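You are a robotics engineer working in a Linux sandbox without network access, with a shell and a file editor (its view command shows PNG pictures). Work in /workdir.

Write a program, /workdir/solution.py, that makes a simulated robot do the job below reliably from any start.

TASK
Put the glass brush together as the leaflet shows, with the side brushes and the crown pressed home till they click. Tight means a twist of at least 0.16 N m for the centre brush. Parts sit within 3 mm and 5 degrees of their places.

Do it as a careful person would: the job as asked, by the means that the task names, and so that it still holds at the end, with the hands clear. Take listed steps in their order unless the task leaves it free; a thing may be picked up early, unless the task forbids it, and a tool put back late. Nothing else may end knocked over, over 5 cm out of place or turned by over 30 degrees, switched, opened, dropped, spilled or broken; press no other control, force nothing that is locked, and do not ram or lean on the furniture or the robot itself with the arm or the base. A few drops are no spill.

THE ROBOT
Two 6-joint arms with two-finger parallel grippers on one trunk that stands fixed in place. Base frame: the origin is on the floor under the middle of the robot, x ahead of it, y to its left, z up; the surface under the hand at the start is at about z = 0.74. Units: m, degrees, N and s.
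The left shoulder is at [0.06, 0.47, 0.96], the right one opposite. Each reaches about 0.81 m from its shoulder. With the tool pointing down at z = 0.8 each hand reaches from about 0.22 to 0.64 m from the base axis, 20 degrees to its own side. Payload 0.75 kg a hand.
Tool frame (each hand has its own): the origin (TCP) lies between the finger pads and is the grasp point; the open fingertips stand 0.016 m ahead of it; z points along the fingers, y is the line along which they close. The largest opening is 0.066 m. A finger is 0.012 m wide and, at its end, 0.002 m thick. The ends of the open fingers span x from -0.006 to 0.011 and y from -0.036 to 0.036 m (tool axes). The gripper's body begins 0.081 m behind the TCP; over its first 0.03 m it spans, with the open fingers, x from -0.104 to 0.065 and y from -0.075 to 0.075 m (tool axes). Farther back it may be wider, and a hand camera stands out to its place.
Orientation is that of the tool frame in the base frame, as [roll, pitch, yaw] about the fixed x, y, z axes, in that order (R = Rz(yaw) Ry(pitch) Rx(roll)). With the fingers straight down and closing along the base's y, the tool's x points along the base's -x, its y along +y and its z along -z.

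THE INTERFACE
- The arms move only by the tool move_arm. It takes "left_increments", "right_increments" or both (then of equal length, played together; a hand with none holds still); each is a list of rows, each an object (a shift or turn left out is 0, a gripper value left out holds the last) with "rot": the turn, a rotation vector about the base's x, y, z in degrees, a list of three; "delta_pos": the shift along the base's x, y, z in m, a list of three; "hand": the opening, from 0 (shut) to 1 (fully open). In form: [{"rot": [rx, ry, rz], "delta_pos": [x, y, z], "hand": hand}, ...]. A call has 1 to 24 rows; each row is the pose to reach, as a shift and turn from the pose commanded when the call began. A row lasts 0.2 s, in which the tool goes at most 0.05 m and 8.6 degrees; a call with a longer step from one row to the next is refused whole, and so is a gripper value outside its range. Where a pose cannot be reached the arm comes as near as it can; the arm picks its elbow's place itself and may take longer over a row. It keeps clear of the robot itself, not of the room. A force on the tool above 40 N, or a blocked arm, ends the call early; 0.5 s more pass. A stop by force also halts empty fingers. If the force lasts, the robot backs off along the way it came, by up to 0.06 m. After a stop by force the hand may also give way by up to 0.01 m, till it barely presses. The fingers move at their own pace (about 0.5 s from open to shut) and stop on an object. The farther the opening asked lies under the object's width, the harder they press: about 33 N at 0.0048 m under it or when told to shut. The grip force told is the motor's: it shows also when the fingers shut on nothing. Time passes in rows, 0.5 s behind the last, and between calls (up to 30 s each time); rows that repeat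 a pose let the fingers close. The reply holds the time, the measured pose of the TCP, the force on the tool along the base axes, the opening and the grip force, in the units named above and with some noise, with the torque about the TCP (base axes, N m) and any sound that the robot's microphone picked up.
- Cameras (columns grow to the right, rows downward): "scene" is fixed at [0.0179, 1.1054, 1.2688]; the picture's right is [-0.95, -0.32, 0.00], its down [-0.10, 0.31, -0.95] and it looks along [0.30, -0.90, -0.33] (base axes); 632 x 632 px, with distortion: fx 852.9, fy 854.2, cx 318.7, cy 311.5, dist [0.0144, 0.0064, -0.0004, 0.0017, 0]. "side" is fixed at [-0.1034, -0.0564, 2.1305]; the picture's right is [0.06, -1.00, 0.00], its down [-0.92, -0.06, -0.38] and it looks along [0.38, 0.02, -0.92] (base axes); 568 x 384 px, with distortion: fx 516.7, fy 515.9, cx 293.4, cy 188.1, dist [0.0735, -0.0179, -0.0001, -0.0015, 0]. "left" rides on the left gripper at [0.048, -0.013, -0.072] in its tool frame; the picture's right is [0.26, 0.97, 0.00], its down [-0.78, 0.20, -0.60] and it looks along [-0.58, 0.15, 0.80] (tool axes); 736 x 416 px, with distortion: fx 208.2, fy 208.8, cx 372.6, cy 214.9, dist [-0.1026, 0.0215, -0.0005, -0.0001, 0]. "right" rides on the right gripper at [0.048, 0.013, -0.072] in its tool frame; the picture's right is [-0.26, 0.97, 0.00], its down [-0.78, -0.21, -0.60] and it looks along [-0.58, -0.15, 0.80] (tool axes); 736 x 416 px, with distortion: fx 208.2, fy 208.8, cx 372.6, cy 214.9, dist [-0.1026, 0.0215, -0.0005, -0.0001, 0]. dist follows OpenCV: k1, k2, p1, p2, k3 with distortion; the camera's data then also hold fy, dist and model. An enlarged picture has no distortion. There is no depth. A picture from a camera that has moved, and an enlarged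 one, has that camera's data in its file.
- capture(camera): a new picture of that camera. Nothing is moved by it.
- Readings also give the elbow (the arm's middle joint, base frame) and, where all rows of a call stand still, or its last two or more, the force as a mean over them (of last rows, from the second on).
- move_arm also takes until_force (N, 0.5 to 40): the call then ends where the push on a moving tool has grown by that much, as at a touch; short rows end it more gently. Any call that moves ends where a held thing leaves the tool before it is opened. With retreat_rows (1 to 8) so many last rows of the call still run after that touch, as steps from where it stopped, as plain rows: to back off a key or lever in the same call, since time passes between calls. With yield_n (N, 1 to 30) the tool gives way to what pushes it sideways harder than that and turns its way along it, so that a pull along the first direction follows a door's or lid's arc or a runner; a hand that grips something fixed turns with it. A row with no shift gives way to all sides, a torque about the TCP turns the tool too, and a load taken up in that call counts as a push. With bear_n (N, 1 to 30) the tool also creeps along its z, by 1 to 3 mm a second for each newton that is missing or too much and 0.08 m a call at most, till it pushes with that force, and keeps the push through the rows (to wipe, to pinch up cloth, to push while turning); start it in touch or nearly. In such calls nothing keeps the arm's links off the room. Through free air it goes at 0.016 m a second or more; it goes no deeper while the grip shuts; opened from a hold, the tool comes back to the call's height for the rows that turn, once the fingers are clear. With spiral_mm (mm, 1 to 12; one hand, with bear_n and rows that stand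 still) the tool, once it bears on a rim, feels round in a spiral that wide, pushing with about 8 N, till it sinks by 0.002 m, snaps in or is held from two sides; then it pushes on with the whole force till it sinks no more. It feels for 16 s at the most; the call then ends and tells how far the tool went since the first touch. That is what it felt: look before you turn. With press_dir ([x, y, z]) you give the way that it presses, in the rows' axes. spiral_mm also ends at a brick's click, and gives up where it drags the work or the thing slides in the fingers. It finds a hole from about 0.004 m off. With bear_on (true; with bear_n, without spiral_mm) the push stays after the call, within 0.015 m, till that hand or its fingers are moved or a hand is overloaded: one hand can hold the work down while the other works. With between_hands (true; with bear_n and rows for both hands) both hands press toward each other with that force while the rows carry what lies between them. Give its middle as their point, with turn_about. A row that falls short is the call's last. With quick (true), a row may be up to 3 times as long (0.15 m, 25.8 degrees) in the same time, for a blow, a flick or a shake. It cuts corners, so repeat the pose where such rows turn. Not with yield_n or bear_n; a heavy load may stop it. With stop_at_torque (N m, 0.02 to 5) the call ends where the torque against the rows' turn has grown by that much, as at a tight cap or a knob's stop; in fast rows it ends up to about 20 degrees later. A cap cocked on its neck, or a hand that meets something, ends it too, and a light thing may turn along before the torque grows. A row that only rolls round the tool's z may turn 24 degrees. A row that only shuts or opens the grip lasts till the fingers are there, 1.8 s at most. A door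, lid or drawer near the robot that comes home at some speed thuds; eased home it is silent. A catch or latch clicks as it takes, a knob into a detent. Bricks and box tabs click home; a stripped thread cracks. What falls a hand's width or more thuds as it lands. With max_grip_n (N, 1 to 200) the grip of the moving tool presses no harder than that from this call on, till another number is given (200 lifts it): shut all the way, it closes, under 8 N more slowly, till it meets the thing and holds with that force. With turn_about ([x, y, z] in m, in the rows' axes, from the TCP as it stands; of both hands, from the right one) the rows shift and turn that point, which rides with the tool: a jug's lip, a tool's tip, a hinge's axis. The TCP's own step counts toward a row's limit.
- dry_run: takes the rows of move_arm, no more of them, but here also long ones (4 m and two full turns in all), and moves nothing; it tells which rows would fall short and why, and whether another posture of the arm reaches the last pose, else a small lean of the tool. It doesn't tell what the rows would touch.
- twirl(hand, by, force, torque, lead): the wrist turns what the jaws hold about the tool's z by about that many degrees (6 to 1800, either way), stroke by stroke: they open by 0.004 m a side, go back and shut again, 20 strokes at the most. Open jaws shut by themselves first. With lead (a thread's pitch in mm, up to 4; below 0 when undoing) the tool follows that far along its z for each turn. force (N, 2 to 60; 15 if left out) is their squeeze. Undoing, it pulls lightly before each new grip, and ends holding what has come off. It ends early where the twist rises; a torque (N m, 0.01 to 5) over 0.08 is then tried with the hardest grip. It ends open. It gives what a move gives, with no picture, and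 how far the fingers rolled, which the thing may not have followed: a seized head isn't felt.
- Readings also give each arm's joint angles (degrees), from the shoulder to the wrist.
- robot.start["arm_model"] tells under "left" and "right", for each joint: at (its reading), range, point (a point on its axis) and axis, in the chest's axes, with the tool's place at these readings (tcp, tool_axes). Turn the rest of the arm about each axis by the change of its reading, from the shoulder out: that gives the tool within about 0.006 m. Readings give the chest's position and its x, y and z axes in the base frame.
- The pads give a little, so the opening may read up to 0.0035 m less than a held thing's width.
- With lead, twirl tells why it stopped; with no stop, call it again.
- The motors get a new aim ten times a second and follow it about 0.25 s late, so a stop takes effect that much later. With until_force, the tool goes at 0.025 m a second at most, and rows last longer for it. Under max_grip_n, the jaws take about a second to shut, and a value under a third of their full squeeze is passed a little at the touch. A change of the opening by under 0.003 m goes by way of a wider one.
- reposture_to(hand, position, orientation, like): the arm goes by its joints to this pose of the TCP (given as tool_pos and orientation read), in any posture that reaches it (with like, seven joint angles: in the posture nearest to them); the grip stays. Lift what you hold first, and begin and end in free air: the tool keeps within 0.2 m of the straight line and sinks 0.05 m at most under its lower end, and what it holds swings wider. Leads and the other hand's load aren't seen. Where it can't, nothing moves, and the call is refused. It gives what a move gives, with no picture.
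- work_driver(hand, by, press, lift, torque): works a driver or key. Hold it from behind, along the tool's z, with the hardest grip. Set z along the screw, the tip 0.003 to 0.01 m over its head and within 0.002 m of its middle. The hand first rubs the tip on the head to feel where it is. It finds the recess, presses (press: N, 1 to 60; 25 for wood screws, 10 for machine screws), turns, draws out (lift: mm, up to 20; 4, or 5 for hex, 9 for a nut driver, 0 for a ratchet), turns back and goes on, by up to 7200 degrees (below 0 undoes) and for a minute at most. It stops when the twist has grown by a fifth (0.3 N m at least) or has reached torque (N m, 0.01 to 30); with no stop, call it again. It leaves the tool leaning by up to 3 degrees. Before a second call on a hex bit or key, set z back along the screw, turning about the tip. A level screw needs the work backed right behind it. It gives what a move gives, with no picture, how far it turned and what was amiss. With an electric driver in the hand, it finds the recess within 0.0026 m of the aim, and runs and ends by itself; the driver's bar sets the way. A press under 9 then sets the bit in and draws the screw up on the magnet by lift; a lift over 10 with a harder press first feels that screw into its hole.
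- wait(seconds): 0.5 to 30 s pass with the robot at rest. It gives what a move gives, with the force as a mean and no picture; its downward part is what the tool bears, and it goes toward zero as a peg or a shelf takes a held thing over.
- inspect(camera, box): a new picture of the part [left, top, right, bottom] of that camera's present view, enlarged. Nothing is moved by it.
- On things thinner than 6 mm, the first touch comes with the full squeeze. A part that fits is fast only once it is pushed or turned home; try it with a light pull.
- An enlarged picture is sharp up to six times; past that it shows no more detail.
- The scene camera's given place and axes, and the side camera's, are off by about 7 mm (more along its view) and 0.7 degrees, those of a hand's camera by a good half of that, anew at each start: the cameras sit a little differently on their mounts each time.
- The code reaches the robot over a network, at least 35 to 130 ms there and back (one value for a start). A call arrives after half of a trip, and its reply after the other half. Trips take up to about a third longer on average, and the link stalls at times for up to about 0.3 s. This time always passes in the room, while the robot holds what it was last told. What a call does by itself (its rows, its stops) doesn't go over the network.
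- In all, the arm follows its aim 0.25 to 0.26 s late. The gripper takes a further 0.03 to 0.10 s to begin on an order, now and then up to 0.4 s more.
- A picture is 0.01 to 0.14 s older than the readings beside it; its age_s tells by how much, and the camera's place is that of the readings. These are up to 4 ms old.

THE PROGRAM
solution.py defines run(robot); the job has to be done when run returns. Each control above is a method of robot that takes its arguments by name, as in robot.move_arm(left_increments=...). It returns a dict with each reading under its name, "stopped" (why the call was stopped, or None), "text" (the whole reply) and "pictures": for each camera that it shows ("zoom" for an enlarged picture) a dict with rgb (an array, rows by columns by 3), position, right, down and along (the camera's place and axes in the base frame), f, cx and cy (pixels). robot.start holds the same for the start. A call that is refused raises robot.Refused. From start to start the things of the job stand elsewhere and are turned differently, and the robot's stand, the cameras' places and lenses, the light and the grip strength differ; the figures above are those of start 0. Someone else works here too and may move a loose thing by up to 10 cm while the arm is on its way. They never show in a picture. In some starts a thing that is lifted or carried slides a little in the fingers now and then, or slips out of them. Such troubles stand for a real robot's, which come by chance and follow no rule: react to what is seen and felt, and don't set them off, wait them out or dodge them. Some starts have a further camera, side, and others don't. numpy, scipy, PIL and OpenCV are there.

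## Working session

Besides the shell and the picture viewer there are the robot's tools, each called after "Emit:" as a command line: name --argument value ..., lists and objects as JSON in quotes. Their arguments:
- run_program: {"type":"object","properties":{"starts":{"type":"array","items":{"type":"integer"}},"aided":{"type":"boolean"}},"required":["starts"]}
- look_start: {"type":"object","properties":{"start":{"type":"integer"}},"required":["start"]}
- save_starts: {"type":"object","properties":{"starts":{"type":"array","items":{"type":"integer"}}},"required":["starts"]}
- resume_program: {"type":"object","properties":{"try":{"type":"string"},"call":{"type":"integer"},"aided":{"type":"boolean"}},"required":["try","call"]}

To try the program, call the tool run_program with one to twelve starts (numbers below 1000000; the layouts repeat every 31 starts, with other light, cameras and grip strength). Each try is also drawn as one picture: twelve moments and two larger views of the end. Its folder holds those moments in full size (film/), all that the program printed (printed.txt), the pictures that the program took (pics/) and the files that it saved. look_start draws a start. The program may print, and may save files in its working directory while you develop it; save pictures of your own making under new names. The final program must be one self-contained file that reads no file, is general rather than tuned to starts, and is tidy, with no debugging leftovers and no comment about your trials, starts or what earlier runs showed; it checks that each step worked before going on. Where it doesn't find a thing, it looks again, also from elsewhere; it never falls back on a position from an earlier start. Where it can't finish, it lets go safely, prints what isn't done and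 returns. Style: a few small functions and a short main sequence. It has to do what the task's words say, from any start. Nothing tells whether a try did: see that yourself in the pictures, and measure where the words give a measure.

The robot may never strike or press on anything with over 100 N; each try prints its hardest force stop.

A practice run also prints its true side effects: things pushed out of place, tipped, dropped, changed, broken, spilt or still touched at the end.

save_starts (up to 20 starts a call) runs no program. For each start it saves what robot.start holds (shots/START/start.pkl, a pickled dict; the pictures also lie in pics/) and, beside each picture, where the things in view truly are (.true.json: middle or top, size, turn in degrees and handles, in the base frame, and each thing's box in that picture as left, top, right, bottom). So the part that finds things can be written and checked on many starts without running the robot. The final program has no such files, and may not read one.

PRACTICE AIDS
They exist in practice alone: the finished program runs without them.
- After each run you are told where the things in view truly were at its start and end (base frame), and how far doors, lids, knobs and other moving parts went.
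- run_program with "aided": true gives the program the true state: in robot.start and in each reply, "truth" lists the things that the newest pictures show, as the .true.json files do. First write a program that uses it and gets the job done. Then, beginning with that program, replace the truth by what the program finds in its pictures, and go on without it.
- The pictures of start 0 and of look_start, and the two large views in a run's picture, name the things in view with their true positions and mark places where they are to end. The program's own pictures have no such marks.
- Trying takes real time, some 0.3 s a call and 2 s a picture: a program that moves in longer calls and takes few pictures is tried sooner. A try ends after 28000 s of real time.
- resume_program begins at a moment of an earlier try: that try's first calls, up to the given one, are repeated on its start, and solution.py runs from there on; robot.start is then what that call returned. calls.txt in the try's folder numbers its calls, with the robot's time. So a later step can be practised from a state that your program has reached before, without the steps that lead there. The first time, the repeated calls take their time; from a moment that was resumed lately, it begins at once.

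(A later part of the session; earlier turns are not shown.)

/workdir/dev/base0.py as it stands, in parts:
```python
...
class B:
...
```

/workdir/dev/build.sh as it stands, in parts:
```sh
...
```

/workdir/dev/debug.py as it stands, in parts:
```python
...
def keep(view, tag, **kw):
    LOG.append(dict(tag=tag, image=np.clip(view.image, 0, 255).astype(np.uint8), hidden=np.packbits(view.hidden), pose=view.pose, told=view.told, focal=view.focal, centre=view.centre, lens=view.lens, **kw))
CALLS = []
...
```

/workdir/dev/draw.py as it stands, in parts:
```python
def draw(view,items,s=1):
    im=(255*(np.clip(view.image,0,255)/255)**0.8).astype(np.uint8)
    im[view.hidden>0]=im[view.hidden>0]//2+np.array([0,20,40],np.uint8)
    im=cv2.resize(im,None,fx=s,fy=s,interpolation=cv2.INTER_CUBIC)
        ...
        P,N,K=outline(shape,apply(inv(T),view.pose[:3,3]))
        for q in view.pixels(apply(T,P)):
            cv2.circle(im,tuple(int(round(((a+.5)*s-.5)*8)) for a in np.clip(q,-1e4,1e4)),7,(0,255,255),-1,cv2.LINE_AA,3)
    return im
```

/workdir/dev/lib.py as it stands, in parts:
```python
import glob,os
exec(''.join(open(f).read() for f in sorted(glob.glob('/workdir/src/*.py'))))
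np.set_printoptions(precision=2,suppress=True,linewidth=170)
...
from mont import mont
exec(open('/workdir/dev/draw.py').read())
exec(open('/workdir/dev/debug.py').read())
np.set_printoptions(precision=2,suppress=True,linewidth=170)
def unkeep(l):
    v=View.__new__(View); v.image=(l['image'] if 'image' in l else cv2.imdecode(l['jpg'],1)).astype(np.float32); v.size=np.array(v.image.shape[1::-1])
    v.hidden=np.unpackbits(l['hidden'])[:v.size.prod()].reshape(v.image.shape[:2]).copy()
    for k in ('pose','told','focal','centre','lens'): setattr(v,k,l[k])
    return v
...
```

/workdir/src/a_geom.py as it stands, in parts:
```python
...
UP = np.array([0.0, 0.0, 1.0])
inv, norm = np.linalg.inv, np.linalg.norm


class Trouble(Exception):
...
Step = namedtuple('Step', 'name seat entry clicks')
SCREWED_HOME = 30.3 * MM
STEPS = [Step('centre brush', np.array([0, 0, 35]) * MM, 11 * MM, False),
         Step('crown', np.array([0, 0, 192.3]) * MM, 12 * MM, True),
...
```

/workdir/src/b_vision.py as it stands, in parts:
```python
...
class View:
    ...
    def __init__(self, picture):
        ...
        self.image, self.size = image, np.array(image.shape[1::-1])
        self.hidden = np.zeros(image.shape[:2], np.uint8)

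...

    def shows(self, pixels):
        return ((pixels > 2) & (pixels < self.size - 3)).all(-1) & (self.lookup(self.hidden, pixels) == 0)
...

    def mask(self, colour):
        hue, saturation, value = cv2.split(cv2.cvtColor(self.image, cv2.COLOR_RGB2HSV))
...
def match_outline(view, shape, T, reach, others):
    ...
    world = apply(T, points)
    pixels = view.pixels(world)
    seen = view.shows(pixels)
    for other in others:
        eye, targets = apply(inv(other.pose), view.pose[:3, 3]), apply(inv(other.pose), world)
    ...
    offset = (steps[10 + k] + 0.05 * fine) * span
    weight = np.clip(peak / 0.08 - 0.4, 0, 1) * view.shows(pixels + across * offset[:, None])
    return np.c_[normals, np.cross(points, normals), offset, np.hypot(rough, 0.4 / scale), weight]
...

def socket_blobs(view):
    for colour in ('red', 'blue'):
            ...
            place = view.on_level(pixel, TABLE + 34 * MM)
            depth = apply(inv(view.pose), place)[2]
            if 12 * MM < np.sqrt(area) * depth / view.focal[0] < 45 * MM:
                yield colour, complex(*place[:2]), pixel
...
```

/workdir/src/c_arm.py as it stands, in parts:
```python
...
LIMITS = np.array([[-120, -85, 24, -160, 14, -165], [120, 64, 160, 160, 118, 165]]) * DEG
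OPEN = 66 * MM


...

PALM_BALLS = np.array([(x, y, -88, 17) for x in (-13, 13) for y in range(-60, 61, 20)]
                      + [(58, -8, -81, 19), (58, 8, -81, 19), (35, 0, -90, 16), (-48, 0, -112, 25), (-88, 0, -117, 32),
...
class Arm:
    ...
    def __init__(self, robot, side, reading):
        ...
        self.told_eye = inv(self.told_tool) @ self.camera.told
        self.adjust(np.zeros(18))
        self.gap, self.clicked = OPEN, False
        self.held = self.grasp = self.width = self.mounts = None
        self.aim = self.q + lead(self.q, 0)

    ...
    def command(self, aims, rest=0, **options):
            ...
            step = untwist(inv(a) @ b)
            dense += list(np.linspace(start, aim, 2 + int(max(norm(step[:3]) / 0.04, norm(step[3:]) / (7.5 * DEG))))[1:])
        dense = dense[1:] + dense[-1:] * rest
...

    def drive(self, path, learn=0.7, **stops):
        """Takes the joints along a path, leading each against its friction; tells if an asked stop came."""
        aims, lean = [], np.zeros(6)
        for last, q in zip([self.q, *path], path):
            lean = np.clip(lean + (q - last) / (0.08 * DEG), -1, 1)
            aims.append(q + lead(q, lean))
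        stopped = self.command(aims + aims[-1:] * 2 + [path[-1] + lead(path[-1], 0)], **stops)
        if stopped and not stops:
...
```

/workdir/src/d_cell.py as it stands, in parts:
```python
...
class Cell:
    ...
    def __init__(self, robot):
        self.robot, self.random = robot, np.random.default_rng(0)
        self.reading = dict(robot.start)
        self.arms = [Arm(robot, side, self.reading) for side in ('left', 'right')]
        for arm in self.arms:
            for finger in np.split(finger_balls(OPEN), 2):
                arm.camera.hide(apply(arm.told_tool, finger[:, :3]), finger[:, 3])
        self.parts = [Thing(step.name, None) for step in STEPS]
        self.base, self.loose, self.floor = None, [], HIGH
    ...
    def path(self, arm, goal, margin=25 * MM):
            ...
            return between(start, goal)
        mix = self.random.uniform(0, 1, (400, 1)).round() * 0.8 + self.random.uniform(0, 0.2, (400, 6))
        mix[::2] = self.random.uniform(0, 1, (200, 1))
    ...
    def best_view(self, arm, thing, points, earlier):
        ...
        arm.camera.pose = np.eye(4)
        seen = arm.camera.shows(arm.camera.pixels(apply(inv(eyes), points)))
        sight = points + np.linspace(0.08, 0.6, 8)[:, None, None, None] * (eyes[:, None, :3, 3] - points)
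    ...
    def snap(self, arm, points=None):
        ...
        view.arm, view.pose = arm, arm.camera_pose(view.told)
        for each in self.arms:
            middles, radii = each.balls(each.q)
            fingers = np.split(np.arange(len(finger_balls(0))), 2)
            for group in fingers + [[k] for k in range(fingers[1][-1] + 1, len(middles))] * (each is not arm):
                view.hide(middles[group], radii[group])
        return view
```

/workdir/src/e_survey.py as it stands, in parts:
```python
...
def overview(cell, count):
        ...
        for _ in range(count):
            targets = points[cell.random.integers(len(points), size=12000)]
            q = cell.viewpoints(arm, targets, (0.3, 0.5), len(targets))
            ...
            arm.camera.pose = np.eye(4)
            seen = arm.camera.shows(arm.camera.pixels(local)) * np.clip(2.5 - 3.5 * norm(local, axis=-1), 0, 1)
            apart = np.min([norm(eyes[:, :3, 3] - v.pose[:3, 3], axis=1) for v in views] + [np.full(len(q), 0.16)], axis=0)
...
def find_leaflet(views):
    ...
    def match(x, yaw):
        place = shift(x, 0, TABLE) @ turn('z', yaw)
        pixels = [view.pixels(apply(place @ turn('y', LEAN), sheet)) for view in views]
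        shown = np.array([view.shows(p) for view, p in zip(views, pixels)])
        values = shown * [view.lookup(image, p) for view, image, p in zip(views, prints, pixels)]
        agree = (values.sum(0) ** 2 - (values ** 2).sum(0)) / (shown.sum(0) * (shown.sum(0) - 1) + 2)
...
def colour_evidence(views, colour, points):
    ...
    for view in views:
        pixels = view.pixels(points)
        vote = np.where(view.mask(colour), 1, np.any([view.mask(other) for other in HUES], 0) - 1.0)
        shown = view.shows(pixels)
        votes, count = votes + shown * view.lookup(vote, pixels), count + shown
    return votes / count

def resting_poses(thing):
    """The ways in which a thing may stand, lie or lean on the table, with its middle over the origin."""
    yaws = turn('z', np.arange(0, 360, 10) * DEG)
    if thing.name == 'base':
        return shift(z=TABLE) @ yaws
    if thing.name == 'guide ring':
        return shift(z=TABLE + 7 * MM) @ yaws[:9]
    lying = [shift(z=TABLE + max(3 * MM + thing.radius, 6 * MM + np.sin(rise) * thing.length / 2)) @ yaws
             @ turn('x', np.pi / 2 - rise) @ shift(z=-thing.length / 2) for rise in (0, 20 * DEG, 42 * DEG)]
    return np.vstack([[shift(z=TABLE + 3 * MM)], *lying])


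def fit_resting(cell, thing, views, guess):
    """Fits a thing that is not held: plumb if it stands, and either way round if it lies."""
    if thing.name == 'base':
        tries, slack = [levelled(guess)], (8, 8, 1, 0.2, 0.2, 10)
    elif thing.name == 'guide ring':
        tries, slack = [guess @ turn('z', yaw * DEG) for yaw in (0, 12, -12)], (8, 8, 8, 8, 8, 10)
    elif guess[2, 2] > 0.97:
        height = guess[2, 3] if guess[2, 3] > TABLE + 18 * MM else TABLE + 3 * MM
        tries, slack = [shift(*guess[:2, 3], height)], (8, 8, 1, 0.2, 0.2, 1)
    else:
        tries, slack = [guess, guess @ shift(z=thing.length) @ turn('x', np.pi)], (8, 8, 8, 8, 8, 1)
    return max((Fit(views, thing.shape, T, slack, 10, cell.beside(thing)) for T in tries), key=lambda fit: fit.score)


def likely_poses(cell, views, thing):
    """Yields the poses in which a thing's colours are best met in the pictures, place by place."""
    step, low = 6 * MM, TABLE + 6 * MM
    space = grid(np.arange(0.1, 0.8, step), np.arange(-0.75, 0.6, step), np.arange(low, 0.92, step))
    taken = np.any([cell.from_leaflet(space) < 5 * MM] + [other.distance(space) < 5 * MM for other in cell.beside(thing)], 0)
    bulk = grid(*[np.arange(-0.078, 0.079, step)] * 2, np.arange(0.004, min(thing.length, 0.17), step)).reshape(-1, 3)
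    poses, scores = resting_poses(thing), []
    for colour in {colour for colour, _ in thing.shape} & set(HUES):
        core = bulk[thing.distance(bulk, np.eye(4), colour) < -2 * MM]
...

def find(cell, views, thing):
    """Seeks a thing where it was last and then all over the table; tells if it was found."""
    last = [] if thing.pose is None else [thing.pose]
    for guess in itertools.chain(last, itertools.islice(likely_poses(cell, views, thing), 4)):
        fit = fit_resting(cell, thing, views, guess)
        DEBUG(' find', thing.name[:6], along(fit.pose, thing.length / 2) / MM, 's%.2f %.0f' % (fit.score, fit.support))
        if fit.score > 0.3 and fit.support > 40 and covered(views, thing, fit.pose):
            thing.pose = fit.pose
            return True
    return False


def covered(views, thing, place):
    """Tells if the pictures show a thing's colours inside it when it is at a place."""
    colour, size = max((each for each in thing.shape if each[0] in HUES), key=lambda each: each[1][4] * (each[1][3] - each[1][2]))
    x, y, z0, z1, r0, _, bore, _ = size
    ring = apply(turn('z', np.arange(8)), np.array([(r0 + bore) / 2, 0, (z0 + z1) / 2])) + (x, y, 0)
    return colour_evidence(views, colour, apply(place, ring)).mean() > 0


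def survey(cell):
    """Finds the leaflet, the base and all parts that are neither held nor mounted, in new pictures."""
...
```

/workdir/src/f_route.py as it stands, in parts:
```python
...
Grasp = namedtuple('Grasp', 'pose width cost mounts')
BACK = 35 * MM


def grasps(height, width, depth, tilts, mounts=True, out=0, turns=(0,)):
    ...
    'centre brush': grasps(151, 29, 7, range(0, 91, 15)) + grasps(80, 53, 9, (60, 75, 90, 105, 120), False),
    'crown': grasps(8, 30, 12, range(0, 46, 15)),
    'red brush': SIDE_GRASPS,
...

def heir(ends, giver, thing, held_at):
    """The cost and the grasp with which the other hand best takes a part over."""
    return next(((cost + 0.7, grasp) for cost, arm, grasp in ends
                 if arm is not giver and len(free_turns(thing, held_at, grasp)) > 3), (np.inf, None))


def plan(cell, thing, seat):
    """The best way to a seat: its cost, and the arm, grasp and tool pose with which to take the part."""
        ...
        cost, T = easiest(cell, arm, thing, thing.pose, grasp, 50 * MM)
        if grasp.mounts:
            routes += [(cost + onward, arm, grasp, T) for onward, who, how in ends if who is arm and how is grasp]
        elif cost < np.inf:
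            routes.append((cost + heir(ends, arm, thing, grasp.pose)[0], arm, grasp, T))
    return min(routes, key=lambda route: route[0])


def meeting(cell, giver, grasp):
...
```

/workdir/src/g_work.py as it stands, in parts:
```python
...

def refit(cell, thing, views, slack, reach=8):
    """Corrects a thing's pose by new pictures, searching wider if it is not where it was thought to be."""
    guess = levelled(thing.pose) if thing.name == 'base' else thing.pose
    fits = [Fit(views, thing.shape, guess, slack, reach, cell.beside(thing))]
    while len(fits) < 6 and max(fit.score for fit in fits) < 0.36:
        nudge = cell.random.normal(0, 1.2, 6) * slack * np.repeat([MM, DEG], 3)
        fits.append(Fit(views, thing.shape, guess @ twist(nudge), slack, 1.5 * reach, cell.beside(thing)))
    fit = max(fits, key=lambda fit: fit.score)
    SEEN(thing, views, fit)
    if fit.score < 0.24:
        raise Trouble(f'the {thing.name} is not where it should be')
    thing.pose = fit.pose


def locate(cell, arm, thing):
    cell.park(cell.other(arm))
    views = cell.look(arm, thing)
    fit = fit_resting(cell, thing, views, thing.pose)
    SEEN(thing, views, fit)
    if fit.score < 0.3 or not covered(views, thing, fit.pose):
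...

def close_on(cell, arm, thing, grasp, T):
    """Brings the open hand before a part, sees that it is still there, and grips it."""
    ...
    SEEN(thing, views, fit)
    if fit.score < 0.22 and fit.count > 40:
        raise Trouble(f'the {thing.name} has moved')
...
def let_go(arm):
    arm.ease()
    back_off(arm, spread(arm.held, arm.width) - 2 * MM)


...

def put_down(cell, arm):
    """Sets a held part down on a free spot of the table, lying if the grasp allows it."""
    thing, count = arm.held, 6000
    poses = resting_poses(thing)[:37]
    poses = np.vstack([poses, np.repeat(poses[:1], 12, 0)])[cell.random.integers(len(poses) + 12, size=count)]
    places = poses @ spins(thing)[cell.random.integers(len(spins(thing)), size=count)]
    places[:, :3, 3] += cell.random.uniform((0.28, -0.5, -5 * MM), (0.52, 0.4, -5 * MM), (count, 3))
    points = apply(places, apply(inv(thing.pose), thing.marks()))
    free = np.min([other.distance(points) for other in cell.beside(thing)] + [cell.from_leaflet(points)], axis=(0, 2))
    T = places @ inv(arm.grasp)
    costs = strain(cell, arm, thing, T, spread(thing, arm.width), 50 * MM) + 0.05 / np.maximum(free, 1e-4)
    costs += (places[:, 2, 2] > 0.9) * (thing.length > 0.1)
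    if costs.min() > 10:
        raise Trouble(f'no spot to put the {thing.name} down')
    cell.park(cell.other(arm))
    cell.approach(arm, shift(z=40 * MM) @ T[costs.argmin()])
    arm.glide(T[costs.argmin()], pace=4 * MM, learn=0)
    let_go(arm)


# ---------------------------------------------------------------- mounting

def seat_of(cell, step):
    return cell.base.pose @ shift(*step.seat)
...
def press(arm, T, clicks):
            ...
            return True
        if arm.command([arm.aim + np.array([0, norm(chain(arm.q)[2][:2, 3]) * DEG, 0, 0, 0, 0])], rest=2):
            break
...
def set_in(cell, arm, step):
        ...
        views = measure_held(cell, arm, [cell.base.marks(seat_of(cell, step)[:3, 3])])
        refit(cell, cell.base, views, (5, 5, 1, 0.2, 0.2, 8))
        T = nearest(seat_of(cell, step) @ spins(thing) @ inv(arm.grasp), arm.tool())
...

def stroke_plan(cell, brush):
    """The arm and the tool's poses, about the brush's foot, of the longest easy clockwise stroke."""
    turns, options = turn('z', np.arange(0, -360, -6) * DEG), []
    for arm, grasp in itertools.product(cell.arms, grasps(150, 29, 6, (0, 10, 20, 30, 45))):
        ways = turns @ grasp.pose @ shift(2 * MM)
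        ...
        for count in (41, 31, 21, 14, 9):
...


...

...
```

```bash
cd /workdir; cp -r src dev/src_017; python3 - <<'E'
import re
def sub(f,a,b,n=1):
    s=open(f).read(); assert s.count(a)>=1,(f,a); 
    if n==1: assert s.count(a)==1,(f,a,s.count(a))
    open(f,'w').write(s.replace(a,b))
f='src/a_geom.py'
sub(f,"inv, norm = np.linalg.inv, np.linalg.norm\n","inv, norm = np.linalg.inv, np.linalg.norm\nrandom = np.random.default_rng(0)\n")
f='src/b_vision.py'
sub(f,"self.hidden = np.zeros(image.shape[:2], np.uint8)","self.cover = np.full(image.shape[:2], 9, np.float32)")
s=open(f).read()
a=s.index("    def shows(self, pixels):"); b=s.index("    def mask(self, colour):")
s=s[:a]+'''    def depth(self, points):
        return (points - self.pose[:3, 3]) @ self.pose[:3, 2]

    def project(self, points):
        """The pixels of points, and which of them lie in the picture and are not covered."""
        pixels, depth = self.pixels(points), self.depth(points)
        inside = ((pixels > 2) & (pixels < self.size - 3)).all(-1)
        return pixels, inside & (depth > 0) & (depth < self.lookup(self.cover, pixels))

    def hide(self, groups):
        """Marks what groups of balls (x, y, z, radius) cover, and from what depth on."""
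        corners = np.array(list(itertools.product((-0.75, 0.75), repeat=3))) @ self.pose[:3, :3].T
        hulls = [(balls[:, None, :3] + (balls[:, None, 3:] + 1 * MM) * corners).reshape(-1, 3) for balls in groups]
        hulls = [hull[self.depth(hull) > 8 * MM] for hull in hulls]
        for hull in sorted(filter(len, hulls), key=lambda hull: -self.depth(hull).min()):
            border = cv2.convexHull(np.clip(self.pixels(hull), -9e3, 9e3).astype(np.int32))
            cv2.fillConvexPoly(self.cover, border, float(self.depth(hull).min()) - 2 * MM)

'''+s[b:]
open(f,'w').write(s)
sub(f,"""    pixels = view.pixels(world)
    seen = view.shows(pixels)
""","""    pixels, seen = view.project(world)
""")
sub(f,"view.shows(pixels + across * offset[:, None])","view.project(apply(T, points + normals * offset[:, None]))[1]")
sub(f,"depth = apply(inv(view.pose), place)[2]\n            if 12 * MM < np.sqrt(area) * depth / view.focal[0]","if 12 * MM < np.sqrt(area) * view.depth(place) / view.focal[0]")
sub(f,"def socket_blobs(view):",'''def best_fit(views, shape, guesses, others=(), reach=8):
    """The best fit from pairs of guess and slack, and then from nudged ones, till one is good."""
    fits = []
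    for k in range(len(guesses) + 4):
        if k < len(guesses):
            guess, slack = guesses[k]
        else:
            guess, slack = guesses[np.argmax([fit.score for fit in fits[:len(guesses)]])]
            guess = guess @ twist(random.normal(0, 1, 6) * slack * np.repeat([MM, DEG], 3))
        fits.append(Fit(views, shape, guess, slack, reach, others))
        if k + 1 >= min(2, len(guesses)) and max(fit.score for fit in fits) > 0.55:
            break
    return max(fits, key=lambda fit: fit.score)


def socket_blobs(view):''')
f='src/c_arm.py'
sub(f,'''PALM_BALLS =''','''def finger_pieces(balls):
    """The fingers' balls, which come first, in groups that span one piece of a finger each."""
    return [finger[k:k + 6] for finger in np.split(balls[:54], 2) for k in range(0, 24, 3)]


PALM_BALLS =''')
sub(f,"        self.adjust(np.zeros(18))\n        self.gap, self.clicked = OPEN, False\n","""        self.adjust(np.zeros(18))
        self.gap, self.clicked = OPEN, False
        self.camera.hide(finger_pieces(np.column_stack(self.balls(self.q))))
""")
sub(f,"norm(step[:3]) / 0.04, norm(step[3:]) / (7.5 * DEG)","norm(step[:3]) / 0.045, norm(step[3:]) / (8.2 * DEG)")
sub(f,'''    def drive(self, path, learn=0.7, **stops):
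        """Takes the joints along a path, leading each against its friction; tells if an asked stop came."""
        aims, lean = [], np.zeros(6)
        for last, q in zip([self.q, *path], path):
            lean = np.clip(lean + (q - last) / (0.08 * DEG), -1, 1)
            aims.append(q + lead(q, lean))
''','''    def drive(self, path, learn=0.7, bear=False, **stops):
        """Takes the joints along a path, leading each against its friction; tells if an asked stop came."""
        aims, lean = [], bear * SHOULDER
        for last, q in zip([self.q, *path], path):
            lean = np.clip(lean + (q - last) / (0.08 * DEG), -1, 1)
            aims.append(q + lead(q, lean + bear * SHOULDER))
''')
sub(f,"OPEN = 66 * MM\n","SHOULDER = np.array([0, 1, 0, 0, 0, 0])\nOPEN = 66 * MM\n")
f='src/d_cell.py'
sub(f,"""        self.robot, self.random = robot, np.random.default_rng(0)
        self.reading = dict(robot.start)
""","""        self.robot, self.reading = robot, dict(robot.start)
""")
sub(f,"""        for arm in self.arms:
            for finger in np.split(finger_balls(OPEN), 2):
                arm.camera.hide(apply(arm.told_tool, finger[:, :3]), finger[:, 3])
""","")
sub(f,"seen = arm.camera.shows(arm.camera.pixels(apply(inv(eyes), points)))","seen = arm.camera.project(apply(inv(eyes), points))[1]")
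sub(f,"""        for each in self.arms:
            middles, radii = each.balls(each.q)
            fingers = np.split(np.arange(len(finger_balls(0))), 2)
            for group in fingers + [[k] for k in range(fingers[1][-1] + 1, len(middles))] * (each is not arm):
                view.hide(middles[group], radii[group])
""","""        ours, theirs = (np.column_stack(each.balls(each.q)) for each in (arm, self.other(arm)))
        view.hide(finger_pieces(ours) + finger_pieces(theirs) + list(theirs[54:, None]))
""")
f='src/e_survey.py'
sub(f,"arm.camera.shows(arm.camera.pixels(local))","arm.camera.project(local)[1]")
sub(f,"""        pixels = [view.pixels(apply(place @ turn('y', LEAN), sheet)) for view in views]
        shown = np.array([view.shows(p) for view, p in zip(views, pixels)])
""","""        pixels, shown = map(np.array, zip(*[view.project(apply(place @ turn('y', LEAN), sheet)) for view in views]))
""")
sub(f,"""        pixels = view.pixels(points)
        vote = np.where(view.mask(colour), 1, np.any([view.mask(other) for other in HUES], 0) - 1.0)
        shown = view.shows(pixels)
""","""        pixels, shown = view.project(points)
        vote = np.where(view.mask(colour), 1, np.any([view.mask(other) for other in HUES], 0) - 1.0)
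""")
s=open(f).read()
a=s.index("def resting_poses(thing):"); b=s.index("def likely_poses(")
s=s[:a]+'''def resting_poses(thing):
    """The ways in which a thing may stand, lie or lean on the table, with its middle over the origin."""
    yaws = turn('z', np.arange(0, 360, 10) * DEG)
    if thing.name == 'base':
        return shift(z=TABLE) @ yaws
    if thing.name == 'guide ring':
        return shift(z=TABLE + 7 * MM) @ yaws[:9]
    lying = [shift(z=TABLE + max(3 * MM + thing.radius, 6 * MM + np.sin(rise) * thing.length / 2)) @ yaws
             @ turn('x', np.pi / 2 - rise) @ shift(z=-thing.length / 2) for rise in (0, 20 * DEG, 42 * DEG)]
    if thing.name == 'crown':
        lying = [[shift(z=TABLE + 3 * MM + thing.length) @ turn('x', np.pi)], lying[0][::4]]
    return np.vstack([[shift(z=TABLE + 3 * MM)], *lying])


def resting_guesses(thing, T):
    """Guesses, with their slack, for a thing that is not held and is roughly at a pose."""
    plumb, free = (6, 6, 3, 0.2, 0.2, 1), (6, 6, 6, 6, 6, 1)
    if thing.name == 'base':
        return [(levelled(T) @ turn('z', yaw * DEG), (5, 5, 0.5, 0.15, 0.15, 8)) for yaw in (0, -18, 18, -36, 36, -54, 54, -72, 72, 90)]
    if thing.name == 'guide ring':
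        return [(T @ turn('z', yaw * DEG), (6, 6, 6, 6, 6, 10)) for yaw in (0, 15, -15, 30, -30, 45)]
    if thing.name == 'crown':
        others = shift(*along(T, thing.length / 2)[:2]) @ resting_poses(thing)
        return [(each, plumb if each[2, 2] > 0.97 else free) for each in (others[0], T, *others[1:])]
    if T[2, 2] > 0.97:
        return [(shift(*along(T, thing.length / 2)[:2], T[2, 3]), plumb)]
    return [(T, free), (T @ shift(z=thing.length) @ turn('x', np.pi), free)]


def fit_resting(cell, thing, views, guess):
    return best_fit(views, thing.shape, resting_guesses(thing, guess), cell.beside(thing), 10)


'''+s[b:]
a=s.index("def find(cell, views, thing):"); b=s.index("def survey(cell):")
s=s[:a]+'''def find(cell, views, thing):
    """Seeks a thing where it was last and then all over the table; tells if it was found."""
    last, best = [] if thing.pose is None else [thing.pose], None
    twins = [other for other in cell.beside(thing) if other.name == thing.name]
    for guess in itertools.chain(last, itertools.islice(likely_poses(cell, views, thing), 4)):
        middle = along(guess, thing.length / 2)
        near = sorted(views, key=lambda view: norm(view.pose[:3, 3] - middle) + (not view.project(middle)[1]))
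        fit = fit_resting(cell, thing, near[:4], guess)
        DEBUG(' find', thing.name[:6], along(fit.pose, thing.length / 2) / MM, 'up%.2f s%.2f %.0f' % (fit.pose[2, 2], fit.score, fit.support))
        taken = any(twin.distance(along(fit.pose, thing.length / 2)[None]) < 0 for twin in twins)
        if fit.score > (best.score if best else 0.28) and fit.support > 30 and not taken:
            best = fit
        if best and best.score > 0.45:
            break
    if best:
        thing.pose = best.pose
    return bool(best)


'''+s[b:]
open(f,'w').write(s)
import glob
for f in glob.glob('src/*.py'):
    s=open(f).read(); s=s.replace('cell.random.','random.').replace('self.random.','random.'); open(f,'w').write(s)
# dev
s=open('dev/debug.py').read().replace("hidden=np.packbits(view.hidden)","cover=cv2.imencode('.png', np.clip(view.cover * 1e4, 0, 65000).astype(np.uint16))[1]"); open('dev/debug.py','w').write(s)
s=open('dev/lib.py').read().replace("    v.hidden=np.unpackbits(l['hidden'])[:v.size.prod()].reshape(v.image.shape[:2]).copy()\n","    v.cover=cv2.imdecode(l['cover'],-1).astype(np.float32)/1e4 if 'cover' in l else np.where(np.unpackbits(l['hidden'])[:v.size.prod()].reshape(v.image.shape[:2]),0,9).astype(np.float32)\n"); open('dev/lib.py','w').write(s)
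s=open('dev/draw.py').read().replace("im[view.hidden>0]=im[view.hidden>0]//2+np.array([0,20,40],np.uint8)","h=view.cover<6; im[h]=im[h]//4*3+np.array([0,20,40],np.uint8)").replace("for q in view.pixels(apply(T,P)):\n","for q,ok in zip(*view.project(apply(T,P))):\n").replace("7,(0,255,255)","7,(0,255,255) if ok else (255,0,255)"); open('dev/draw.py','w').write(s)
E
export PYTHONPATH=$PYTHONPATH:dev; cat > dev/p2.py <<'E'
from lib import *
import lib
for s in map(int,sys.argv[1:]):
    views=[unkeep(l) for l in pickle.load(open(f'runs/015_start{s}/log.pkl','rb'))]
    cell=Cell(Fake(s)); c=cached(cell,f'runs/015_start{s}/cal.pkl'); cell.base=Thing('base',c['base'])
    lib.overview=lambda cell,n:views; lib.KEEP=lambda v:None
    t0=time.time(); survey(cell); print(len(cell.loose),time.time()-t0)
    T=np.array([t['centre'] for t in truth(s)])
    print('err',[round(norm(T-t.middle(),axis=1).min()*1000,1) for t in cell.loose])
E
python3 dev/p2.py 0 1 2 3 4 5 6 7
```

```text
 find base [445.17 -77.69 760.13] up1.00 s0.74 989
 find centre [ 565.23 -225.12  826.9 ] up1.00 s0.46 361
 find crown [ 353.77 -224.74  769.07] up1.00 s0.37 119
 find red br [412.37 198.91 771.35] up-0.01 s0.50 516
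 find red br [363.93 309.67 817.4 ] up1.00 s0.41 185
 find red br [422.91 406.12 756.59] up-0.23 s0.26 84
 find red br [458.25 455.98 748.63] up-0.08 s0.30 58
 find red br [429.18 400.53 789.67] up0.52 s0.41 96
 find blue b [342.43  20.84 763.01] up0.01 s0.51 534
 find blue b [528.12  62.56 819.39] up1.00 s0.42 285
 find blue b [557.51  71.42 806.86] up0.38 s0.21 152
 find guide  [ 479.9  -445.53  755.41] up1.00 s0.74 932
7 39.737024784088135
err [np.float64(3.1), np.float64(3.2), np.float64(1.8), np.float64(1.9), np.float64(2.6), np.float64(2.2), np.float64(2.8)]
 find base [469.06 -54.99 761.03] up1.00 s0.78 1064
 find centre [ 569.52 -371.42  767.21] up-0.01 s0.45 490
 find crown [ 538.48 -217.57  754.42] up1.00 s0.43 138
 find red br [530.88 151.83 819.76] up1.00 s0.50 360
 find red br [334.47 158.28 765.75] up-0.16 s0.51 413
 find blue b [319.9  -68.95 819.6 ] up1.00 s0.65 424
 find blue b [466.15 326.86 819.86] up1.00 s0.57 261
 find guide  [ 384.17 -472.2   752.83] up0.99 s0.83 987
7 27.065753936767578
err [np.float64(2.1), np.float64(7.3), np.float64(4.1), np.float64(6.3), np.float64(2.0), np.float64(3.3), np.float64(1.2)]
 find base [ 471.85 -115.95  760.13] up1.00 s0.81 1123
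 find centre [ 576.56 -309.59  826.98] up1.00 s0.49 499
 find crown [ 465.32 -268.06  767.01] up-0.98 s0.43 100
 find red br [500.46 278.11 819.33] up1.00 s0.56 300
 find red br [562.38 145.28 819.8 ] up1.00 s0.53 249
 find blue b [520.67  61.68 818.76] up1.00 s0.58 300
 find blue b [363.51 272.79 819.35] up1.00 s0.47 274
 find guide  [ 478.94 -486.54  753.02] up0.99 s0.75 865
7 26.146915197372437
err [np.float64(6.0), np.float64(3.8), np.float64(2.7), np.float64(4.6), np.float64(4.5), np.float64(3.5), np.float64(7.0)]
 find base [ 408.79 -114.13  760.79] up1.00 s0.77 967
 find centre [ 415.03 -319.27  835.18] up1.00 s0.52 471
 find crown [ 464.26 -240.44  760.52] up1.00 s0.46 143
 find red br [358.85  18.4  820.04] up1.00 s0.61 405
 find red br [422.11 240.27 820.68] up1.00 s0.49 321
 find blue b [473.39 160.27 769.72] up0.02 s0.55 455
 find blue b [471.46  36.32 770.83] up0.14 s0.54 550
 find guide  [ 337.38 -550.99  751.73] up1.00 s0.79 793
7 24.348058700561523
err [np.float64(4.7), np.float64(3.7), np.float64(6.8), np.float64(7.3), np.float64(7.5), np.float64(6.5), np.float64(5.0)]
 find base [ 358.52 -112.21  760.96] up1.00 s0.71 851
 find centre [ 448.16 -253.5   826.62] up1.00 s0.49 448
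 find crown [ 244.64 -411.17  768.11] up1.00 s0.54 145
 find red br [357.84  23.78 819.95] up1.00 s0.66 413
 find red br [326.79 264.68 821.16] up1.00 s0.65 203
 find blue b [585.16 155.95 764.42] up-0.01 s0.60 593
 find blue b [471.34  47.5  820.58] up1.00 s0.61 375
 find guide  [ 335.94 -524.75  752.97] up1.00 s0.72 788
7 20.58046007156372
err [np.float64(4.1), np.float64(1.3), np.float64(5.9), np.float64(7.5), np.float64(8.1), np.float64(6.6), np.float64(4.0)]
 find base [359.55 -61.21 760.45] up1.00 s0.77 982
 find centre [ 446.34 -202.06  828.54] up1.00 s0.51 405
 find crown [ 275.51 -192.99  762.63] up1.00 s0.46 91
 find red br [444.89 150.08 819.84] up1.00 s0.54 403
 find red br [355.98 282.37 772.44] up-0.01 s0.53 432
 find blue b [306.5   63.51 819.83] up1.00 s0.54 353
 find blue b [452.35 282.44 819.2 ] up1.00 s0.52 308
 find guide  [ 363.55 -393.2   755.49] up1.00 s0.70 786
7 27.937612056732178
err [np.float64(4.7), np.float64(5.1), np.float64(5.0), np.float64(5.2), np.float64(4.6), np.float64(4.4), np.float64(4.9)]
 find base [452.28  -0.47 760.9 ] up1.00 s0.75 1055
 find centre [ 559.45 -220.26  826.83] up1.00 s0.49 493
 find crown [ 608.95 -138.31  759.63] up-0.95 s0.53 141
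 find red br [372.38 133.06 818.66] up1.00 s0.56 382
 find red br [491.37 392.07 814.72] up1.00 s0.45 241
 find red br [497.99 428.65 766.49] up-0.31 s0.23 117
 find blue b [446.65 239.83 772.47] up0.04 s0.50 461
 find blue b [567.7  295.66 818.37] up1.00 s0.44 333
 find blue b [598.84 318.84 790.81] up-0.08 s0.24 177
 find blue b [603.43 336.74 802.67] up0.21 s0.14 130
 find guide  [ 523.47 -342.28  755.71] up1.00 s0.75 815
7 36.80661058425903
err [np.float64(6.5), np.float64(8.0), np.float64(6.5), np.float64(10.7), np.float64(7.7), np.float64(8.9), np.float64(5.7)]
 find base [ 380.5  -149.52  760.38] up1.00 s0.81 1039
 find centre [ 581.47 -260.17  828.72] up1.00 s0.42 425
 find centre [ 599.01 -281.4   792.7 ] up0.15 s0.16 189
 find crown [ 415.74 -461.16  760.48] up-0.98 s0.40 110
 find red br [564.62 224.24 765.  ] up-0.04 s0.49 460
 find red br [366.55 115.34 772.8 ] up-0.01 s0.50 471
 find blue b [566.55  46.65 820.05] up1.00 s0.54 363
 find blue b [441.19 275.91 819.04] up1.00 s0.54 315
 find guide  [ 529.41 -471.52  753.93] up0.99 s0.73 785
7 32.32283115386963
err [np.float64(7.4), np.float64(10.7), np.float64(6.3), np.float64(4.5), np.float64(6.9), np.float64(5.9), np.float64(5.8)]
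```

```bash
cd /workdir; python3 - <<'E'
def sub(f,a,b,n=1):
    s=open(f).read(); assert s.count(a)==1,(f,a,s.count(a))
    open(f,'w').write(s.replace(a,b))
def cut(f,a,b,new):
    s=open(f).read(); i=s.index(a); j=s.index(b,i) if b else len(s); open(f,'w').write(s[:i]+new+s[j:])
f='src/e_survey.py'
cut(f,"def fit_resting(","def likely_poses(","")
cut(f,"def find(cell, views, thing):","def survey(cell):",'''def find(cell, views, thing, least=0.28):
    """Seeks a thing where it was last and then wherever its colours are; tells if it was found."""
    last, best = [] if thing.pose is None else [thing.pose], None
    twins = [other for other in cell.beside(thing) if other.name == thing.name]
    for guess in itertools.chain(last, itertools.islice(likely_poses(cell, views, thing), 4)):
        middle = along(guess, thing.length / 2)
        near = sorted(views, key=lambda view: norm(view.pose[:3, 3] - middle) + (not view.project(middle)[1]))
        fit = best_fit(near[:4], thing.shape, resting_guesses(thing, guess), cell.beside(thing), 10)
        DEBUG(' find', thing.name[:6], len(views), along(fit.pose, thing.length / 2) / MM, 'up%.2f s%.2f %.0f' % (fit.pose[2, 2], fit.score, fit.support))
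        SHOWN(thing, near[:4], fit)
        taken = any(twin.distance(along(fit.pose, thing.length / 2)[None]) < 0 for twin in twins)
        if fit.score > (best.score + 0.1 if best else least) and fit.support > 30 and not taken:
            best = fit
        if best and best.score > least + 0.12:
            break
    if best:
        thing.pose = best.pose
    return bool(best)


''')
f='src/f_route.py'
sub(f,"'crown': grasps(8, 30, 12, range(0, 46, 15)),","'crown': grasps(8, 30, 12, range(0, 91, 15)) + grasps(8, 30, 12, (105, 120, 135, 150), False),")
cut(f,"def heir(","def plan(",'''def heir(ends, giver, thing, held_at):
    """The cost and the grasp with which the other hand best takes a part over, if it can."""
    return next(((cost + 0.7, grasp) for cost, arm, grasp in ends
                 if arm is not giver and len(free_turns(thing, held_at, grasp)) > 3), (DETOUR, None))


''')
sub(f,"BACK = 35 * MM\n","BACK = 35 * MM\nDETOUR = 8  # the cost of putting a part down to take it anew\n")
sub(f,'''        if grasp.mounts:
            routes += [(cost + onward, arm, grasp, T) for onward, who, how in ends if who is arm and how is grasp]
        elif cost < np.inf:
            routes.append((cost + heir(ends, arm, thing, grasp.pose)[0], arm, grasp, T))
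''','''        if cost < np.inf:
            direct = [onward for onward, who, how in ends if who is arm and how is grasp]
            onward = min(direct, default=DETOUR) if grasp.mounts else heir(ends, arm, thing, grasp.pose)[0]
            routes.append((cost + onward, arm, grasp, T))
''')
f='src/g_work.py'
cut(f,"def refit(","def close_on(",'''def refit(cell, thing, views, slack, reach=8):
    """Corrects a thing's pose by new pictures."""
    guesses = [(thing.pose, slack)] if slack else resting_guesses(thing, thing.pose)
    fit = best_fit(views, thing.shape, guesses, cell.beside(thing), reach)
    SEEN(thing, views, fit)
    if fit.score < 0.3:
        raise Trouble(f'the {thing.name} is not where it should be')
    thing.pose = fit.pose


def locate(cell, arm, thing):
    cell.park(cell.other(arm))
    if not find(cell, cell.look(arm, thing), thing, 0.38):
        thing.pose = None
        cell.loose.remove(thing)
        raise Trouble(f'the {thing.name} is not where it was seen')


''')
sub(f,"if fit.score < 0.22 and fit.count > 40:","if fit.score < 0.36 and fit.count > 30:")
cut(f,"def put_down(","# ---------------------------------------------------------------- mounting",'''def put_down(cell, arm):
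    """Sets a held part on a free spot of the table, as low as the grasp allows, and a short part upright."""
    thing, gap, count = arm.held, spread(arm.held, arm.width), 5000
    yaw, tilt, roll = random.uniform(-1, 1, (3, count)) * np.array([[180], [80], [12]]) * DEG
    T = turn('z', yaw) @ turn('y', tilt) @ turn('x', np.pi + roll)
    skin = np.vstack([cell.load(arm), finger_balls(gap)])
    T[:, 2, 3] = TABLE - (T[:, 2, :3] @ skin[:, :3].T - skin[:, 3]).min(1)
    T[:, :2, 3] = random.uniform((0.28, -0.45), (0.52, 0.45), (count, 2))
    places = T @ arm.grasp
    points = apply(places, apply(inv(thing.pose), thing.marks()))
    free = np.min([other.distance(points) for other in cell.beside(thing)] + [cell.from_leaflet(points)], axis=(0, 2))
    fall = along(places, thing.length / 2)[:, 2] - TABLE + 0.1 * (thing.length < 0.1) * np.arccos(places[:, 2, 2].clip(-1, 1))
    costs = strain(cell, arm, thing, T, gap, 50 * MM) + 0.08 / np.maximum(free, 1e-9) + 60 * fall + 3 * abs(T[:, 1, 3])
    if costs.min() > 100:
        raise Trouble(f'no spot to put the {thing.name} down')
    DEBUG('put down', places[costs.argmin()][:3, 2:].T, 'cost %.1f' % costs.min())
    cell.park(cell.other(arm))
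    cell.approach(arm, shift(z=40 * MM) @ T[costs.argmin()])
    arm.glide(T[costs.argmin()], pace=4 * MM, learn=0)
    let_go(arm)


''')
s=open(f).read().replace("refit(cell, cell.base, views, (5, 5, 1, 0.2, 0.2, 8))","refit(cell, cell.base, views)").replace("def refit(cell, thing, views, slack, reach=8):","def refit(cell, thing, views, slack=None, reach=8):"); open(f,'w').write(s)
sub(f,"np.array([0, norm(chain(arm.q)[2][:2, 3]) * DEG, 0, 0, 0, 0])","SHOULDER * norm(chain(arm.q)[2][:2, 3]) * DEG")
cut(f,"def stroke_plan(","def choose(",'''def stroke_plan(cell, brush):
    """The arm and the tool's poses, about the brush's foot, of the longest easy clockwise stroke."""
    turns, options = turn('z', np.arange(0, -360, -STROKE_STEP) * DEG), []
    for arm, grasp in itertools.product(cell.arms, grasps(150, 29, 6, (0, 10, 20, 30, 45))):
        ways = turns @ grasp.pose @ shift(2 * MM)
        costs = strain(cell, arm, brush, shift(*brush.pose[:3, 3]) @ ways, spread(brush, grasp.width), 0)
        for count in (19, 14, 10):
            worst = np.max([np.roll(costs, -k) for k in range(count)], axis=0)
            options.append((worst.min() + grasp.cost + 9 / count, arm, np.roll(ways, -worst.argmin(), 0)[:count]))
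    cost, arm, way = min(options, key=lambda option: option[0])
    if cost == np.inf:
        raise Trouble('no hand can turn the centre brush')
    DEBUG('strokes', arm.side, round(np.arccos(-way[0, 2, 2]) / DEG), len(way))
    return arm, way


def grip_head(cell, arm, brush, seat, start):
    """Sees where the base has got to and grips the centre brush's head."""
    whole = cell.base.joined(brush, seat)
    views = [cell.snap(arm, cell.base.marks())]
    fit = best_fit(views, whole.shape, resting_guesses(whole, whole.pose))
    SEEN(whole, views, fit)
    if fit.score < 0.4:
        raise Trouble('the base has moved')
    cell.base.pose, brush.pose = fit.pose, shift(*apply(fit.pose, seat))
    arm.glide(brush.pose @ start, 3, 8 * MM)
    if not 24 * MM < arm.grip(0) < 34 * MM:
        back_off(arm, 46 * MM)
        raise Trouble('the fingers missed the centre brush')


def tighten(arm, path):
    """Turns on in small steps, bearing down, till the twist is well over what is asked; tells if it is."""
    for q in np.vstack([between(a, b, 3 * DEG) for a, b in zip(path[:4], path[1:5])]):
        arm.command([q + lead(q, np.sign(path[1] - path[0]).clip(SHOULDER * 2 - 1) + SHOULDER)], rest=2)
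        DEBUG('   tighten', 'M', arm.read('moment').round(2).tolist(), 'F', arm.read('force'), (q - arm.q) / DEG, 'w%.1f' % (arm.read('width') / MM))
        if arm.read('moment')[2] > TIGHT:
            return True
    return False


def screw_home(cell, brush):
    """Turns the centre brush in, stroke by stroke, and tightens it once its twist has ended a stroke."""
    arm, way = stroke_plan(cell, brush)
    height, turned, stopped, tight, arm.gap = brush.pose[2, 3] - TABLE, 0, False, False, 46 * MM
    cell.park(cell.other(arm))
    cell.approach(arm, shift(*brush.pose[:3, 3]) @ way[0] @ shift(z=-BACK))
    while not tight and turned < 5 * 360:
        grip_head(cell, arm, brush, np.array([0, 0, max(height - PITCH * turned / 360, SCREWED_HOME)]), way[0])
        path = arm.solve(brush.pose @ way)
        if stopped:
            stopped, tight = False, tighten(arm, path)
        else:
            stopped = arm.drive(path[1:], 0, True, stop_at_torque=0.22)
        reached = norm(path - arm.q, axis=1).argmin()
        turned += STROKE_STEP * max(reached, 1)
        DEBUG('  stroke', STROKE_STEP * reached, 'M', arm.read('moment').round(2).tolist(), 'F', arm.read('force'), (arm.tool() - brush.pose @ way[reached])[:3, 3] / MM, stopped and stopped[:20])
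        arm.grip(46 * MM)
        arm.drive(path[reached::-1])
    back_off(arm, 46 * MM)
    return arm, tight


''')
sub('src/a_geom.py',"SCREWED_HOME = 30.3 * MM\n","SCREWED_HOME, PITCH = 30.3 * MM, 1.5 * MM\nTIGHT = 0.3  # N m as read: the twist that is asked, and the wrist's friction on top\n")
sub(f,"def seat_of(","STROKE_STEP = 7.2\n\n\ndef seat_of(")
open('dev/debug.py','a').write('''def SHOWN(thing, views, fit):
    for v in views:
        if not hasattr(v, 'kept'): v.kept = len(LOG); keep(v, thing.name, items=[], call=len(CALLS))
        LOG[v.kept]['items'].append((thing.shape, fit.pose))
''')
E
export PYTHONPATH=$PYTHONPATH:dev; cat > dev/q2.py <<'E'
from lib import *
import lib
for s in map(int,sys.argv[1:]):
    views=[unkeep(l) for l in pickle.load(open(f'runs/015_start{s}/log.pkl','rb'))]
    cell=Cell(Fake(s)); c=cached(cell,f'runs/015_start{s}/cal.pkl'); cell.base=Thing('base',c['base'])
    lib.overview=lambda cell,n:views; lib.KEEP=lambda v:None
    t0=time.time(); survey(cell); print(len(cell.loose),time.time()-t0)
    crown=[t for t in cell.loose if t.name=='crown'][0]
    b=cell.loose[0]; cell.base=cell.base.joined(b,np.array([0,0,SCREWED_HOME])); cell.loose.remove(b)
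    m=crown.middle()
    for T in resting_poses(crown)[:5]:
        crown.pose=shift(*m[:2])@T
        t0=time.time(); cost,arm,g,TT=plan(cell,crown,seat_of(cell,STEPS[1])); print(T[:3,2],'%.2f'%cost,arm and (arm.side,round(np.arccos(-g.pose[2,2])/DEG),g.mounts),'%.1f'%(time.time()-t0))
        if arm:
            arm.held,arm.grasp,arm.width=crown,inv(TT)@crown.pose,0.03
            cell.park=lambda a:None; cell.approach=lambda a,T:None; arm.glide=lambda *a,**k:None; lib.let_go=lambda a:None
            t0=time.time(); put_down(cell,arm); print('   ',time.time()-t0); arm.held=None
E
python3 dev/q2.py 0 6
```

```text
 find base 8 [445.17 -77.69 760.13] up1.00 s0.74 989
 find centre 8 [ 565.23 -225.12  826.9 ] up1.00 s0.46 361
 find crown 8 [ 353.77 -224.74  769.07] up1.00 s0.37 119
 find red br 8 [412.37 198.91 771.35] up-0.01 s0.50 516
 find red br 8 [363.93 309.67 817.4 ] up1.00 s0.41 185
 find blue b 8 [342.49  20.74 762.89] up0.01 s0.51 535
 find blue b 8 [527.84  61.76 819.32] up1.00 s0.41 277
 find guide  8 [ 479.9  -445.53  755.41] up1.00 s0.74 932
7 29.848863124847412
[0. 0. 1.] 0.85 ('right', 15, True) 0.1
put down [[-0.02  0.07  1.  ]
 [ 0.32 -0.29  0.74]] cost 3.5
    0.3669250011444092
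[ 0. -0. -1.] 3.11 ('right', 150, False) 0.2
put down [[-0.54  0.84 -0.05]
 [ 0.29 -0.14  0.76]] cost 13.0
    0.3404428958892822
[ 0. -1.  0.] 1.28 ('right', 45, True) 0.2
put down [[-0.05  0.08  1.  ]
 [ 0.28 -0.3   0.74]] cost 3.8
    0.35257601737976074
[ 0.64 -0.77  0.  ] 1.29 ('right', 45, True) 0.2
put down [[ 0.04  0.    1.  ]
 [ 0.28 -0.11  0.74]] cost 3.5
    0.3852810859680176
[ 0.98 -0.17  0.  ] 1.38 ('right', 45, True) 0.1
put down [[-0.03 -0.07  1.  ]
 [ 0.36 -0.3   0.74]] cost 4.1
    0.39537739753723145
 find base 8 [452.28  -0.47 760.9 ] up1.00 s0.75 1055
 find centre 8 [ 559.44 -220.26  826.81] up1.00 s0.49 492
 find crown 8 [ 609.05 -138.43  759.3 ] up-0.95 s0.54 144
 find red br 8 [372.38 133.06 818.66] up1.00 s0.56 382
 find red br 8 [491.39 392.37 814.38] up1.00 s0.45 240
 find blue b 8 [446.65 239.84 772.45] up0.04 s0.50 464
 find blue b 8 [567.66 295.65 818.43] up1.00 s0.44 334
 find guide  8 [ 523.47 -342.28  755.71] up1.00 s0.75 815
7 27.93111538887024
[0. 0. 1.] 1.27 ('right', 30, True) 0.1
put down [[ 0.02  0.    1.  ]
 [ 0.35 -0.24  0.74]] cost 3.4
    0.29921507835388184
[ 0. -0. -1.] 1.81 ('right', 150, False) 0.1
put down [[-0.98 -0.02 -0.18]
 [ 0.28 -0.24  0.76]] cost 13.3
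    0.3062152862548828
[ 0. -1.  0.] 2.29 ('right', 60, True) 0.1
put down [[-0.01  0.17  0.98]
 [ 0.32 -0.21  0.74]] cost 4.1
    0.2842433452606201
[ 0.64 -0.77  0.  ] inf None 0.1
[ 0.98 -0.17  0.  ] 2.19 ('right', 135, False) 0.1
put down [[-0.9   0.43  0.03]
 [ 0.31 -0.2   0.76]] cost 11.9
    0.2795679569244385
```

```bash
cd /workdir; python3 - <<'E'
def sub(f,a,b,n=1):
    s=open(f).read(); assert s.count(a)==1,(f,a,s.count(a))
    open(f,'w').write(s.replace(a,b))
f='src/c_arm.py'
sub(f,'''        """Takes the joints along a path, leading each against its friction; tells if an asked stop came."""
''','''        """Takes the joints along a path, leading each against its friction; tells if an asked stop came.

        With bear the shoulder also leans on the tool with a few newtons, and keeps doing so.
        """
''')
sub(f,"stopped = self.command(aims + aims[-1:] * 2 + [path[-1] + lead(path[-1], 0)], **stops)","stopped = self.command(aims + aims[-1:] * 2 + [aims[-1] if bear else path[-1] + lead(path[-1], 0)], **stops)")
f='src/g_work.py'
sub(f,"arm.command([q + lead(q, np.sign(path[1] - path[0]).clip(SHOULDER * 2 - 1) + SHOULDER)], rest=2)","arm.drive([q], 0, True)")
sub(f,"""        arm.grip(46 * MM)
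        arm.drive(path[reached::-1])""","""        arm.ease()
        arm.grip(46 * MM)
        arm.drive(path[reached::-1])""")
E
dev/build.sh dev/wrap.py
```

```text
(no output)
```

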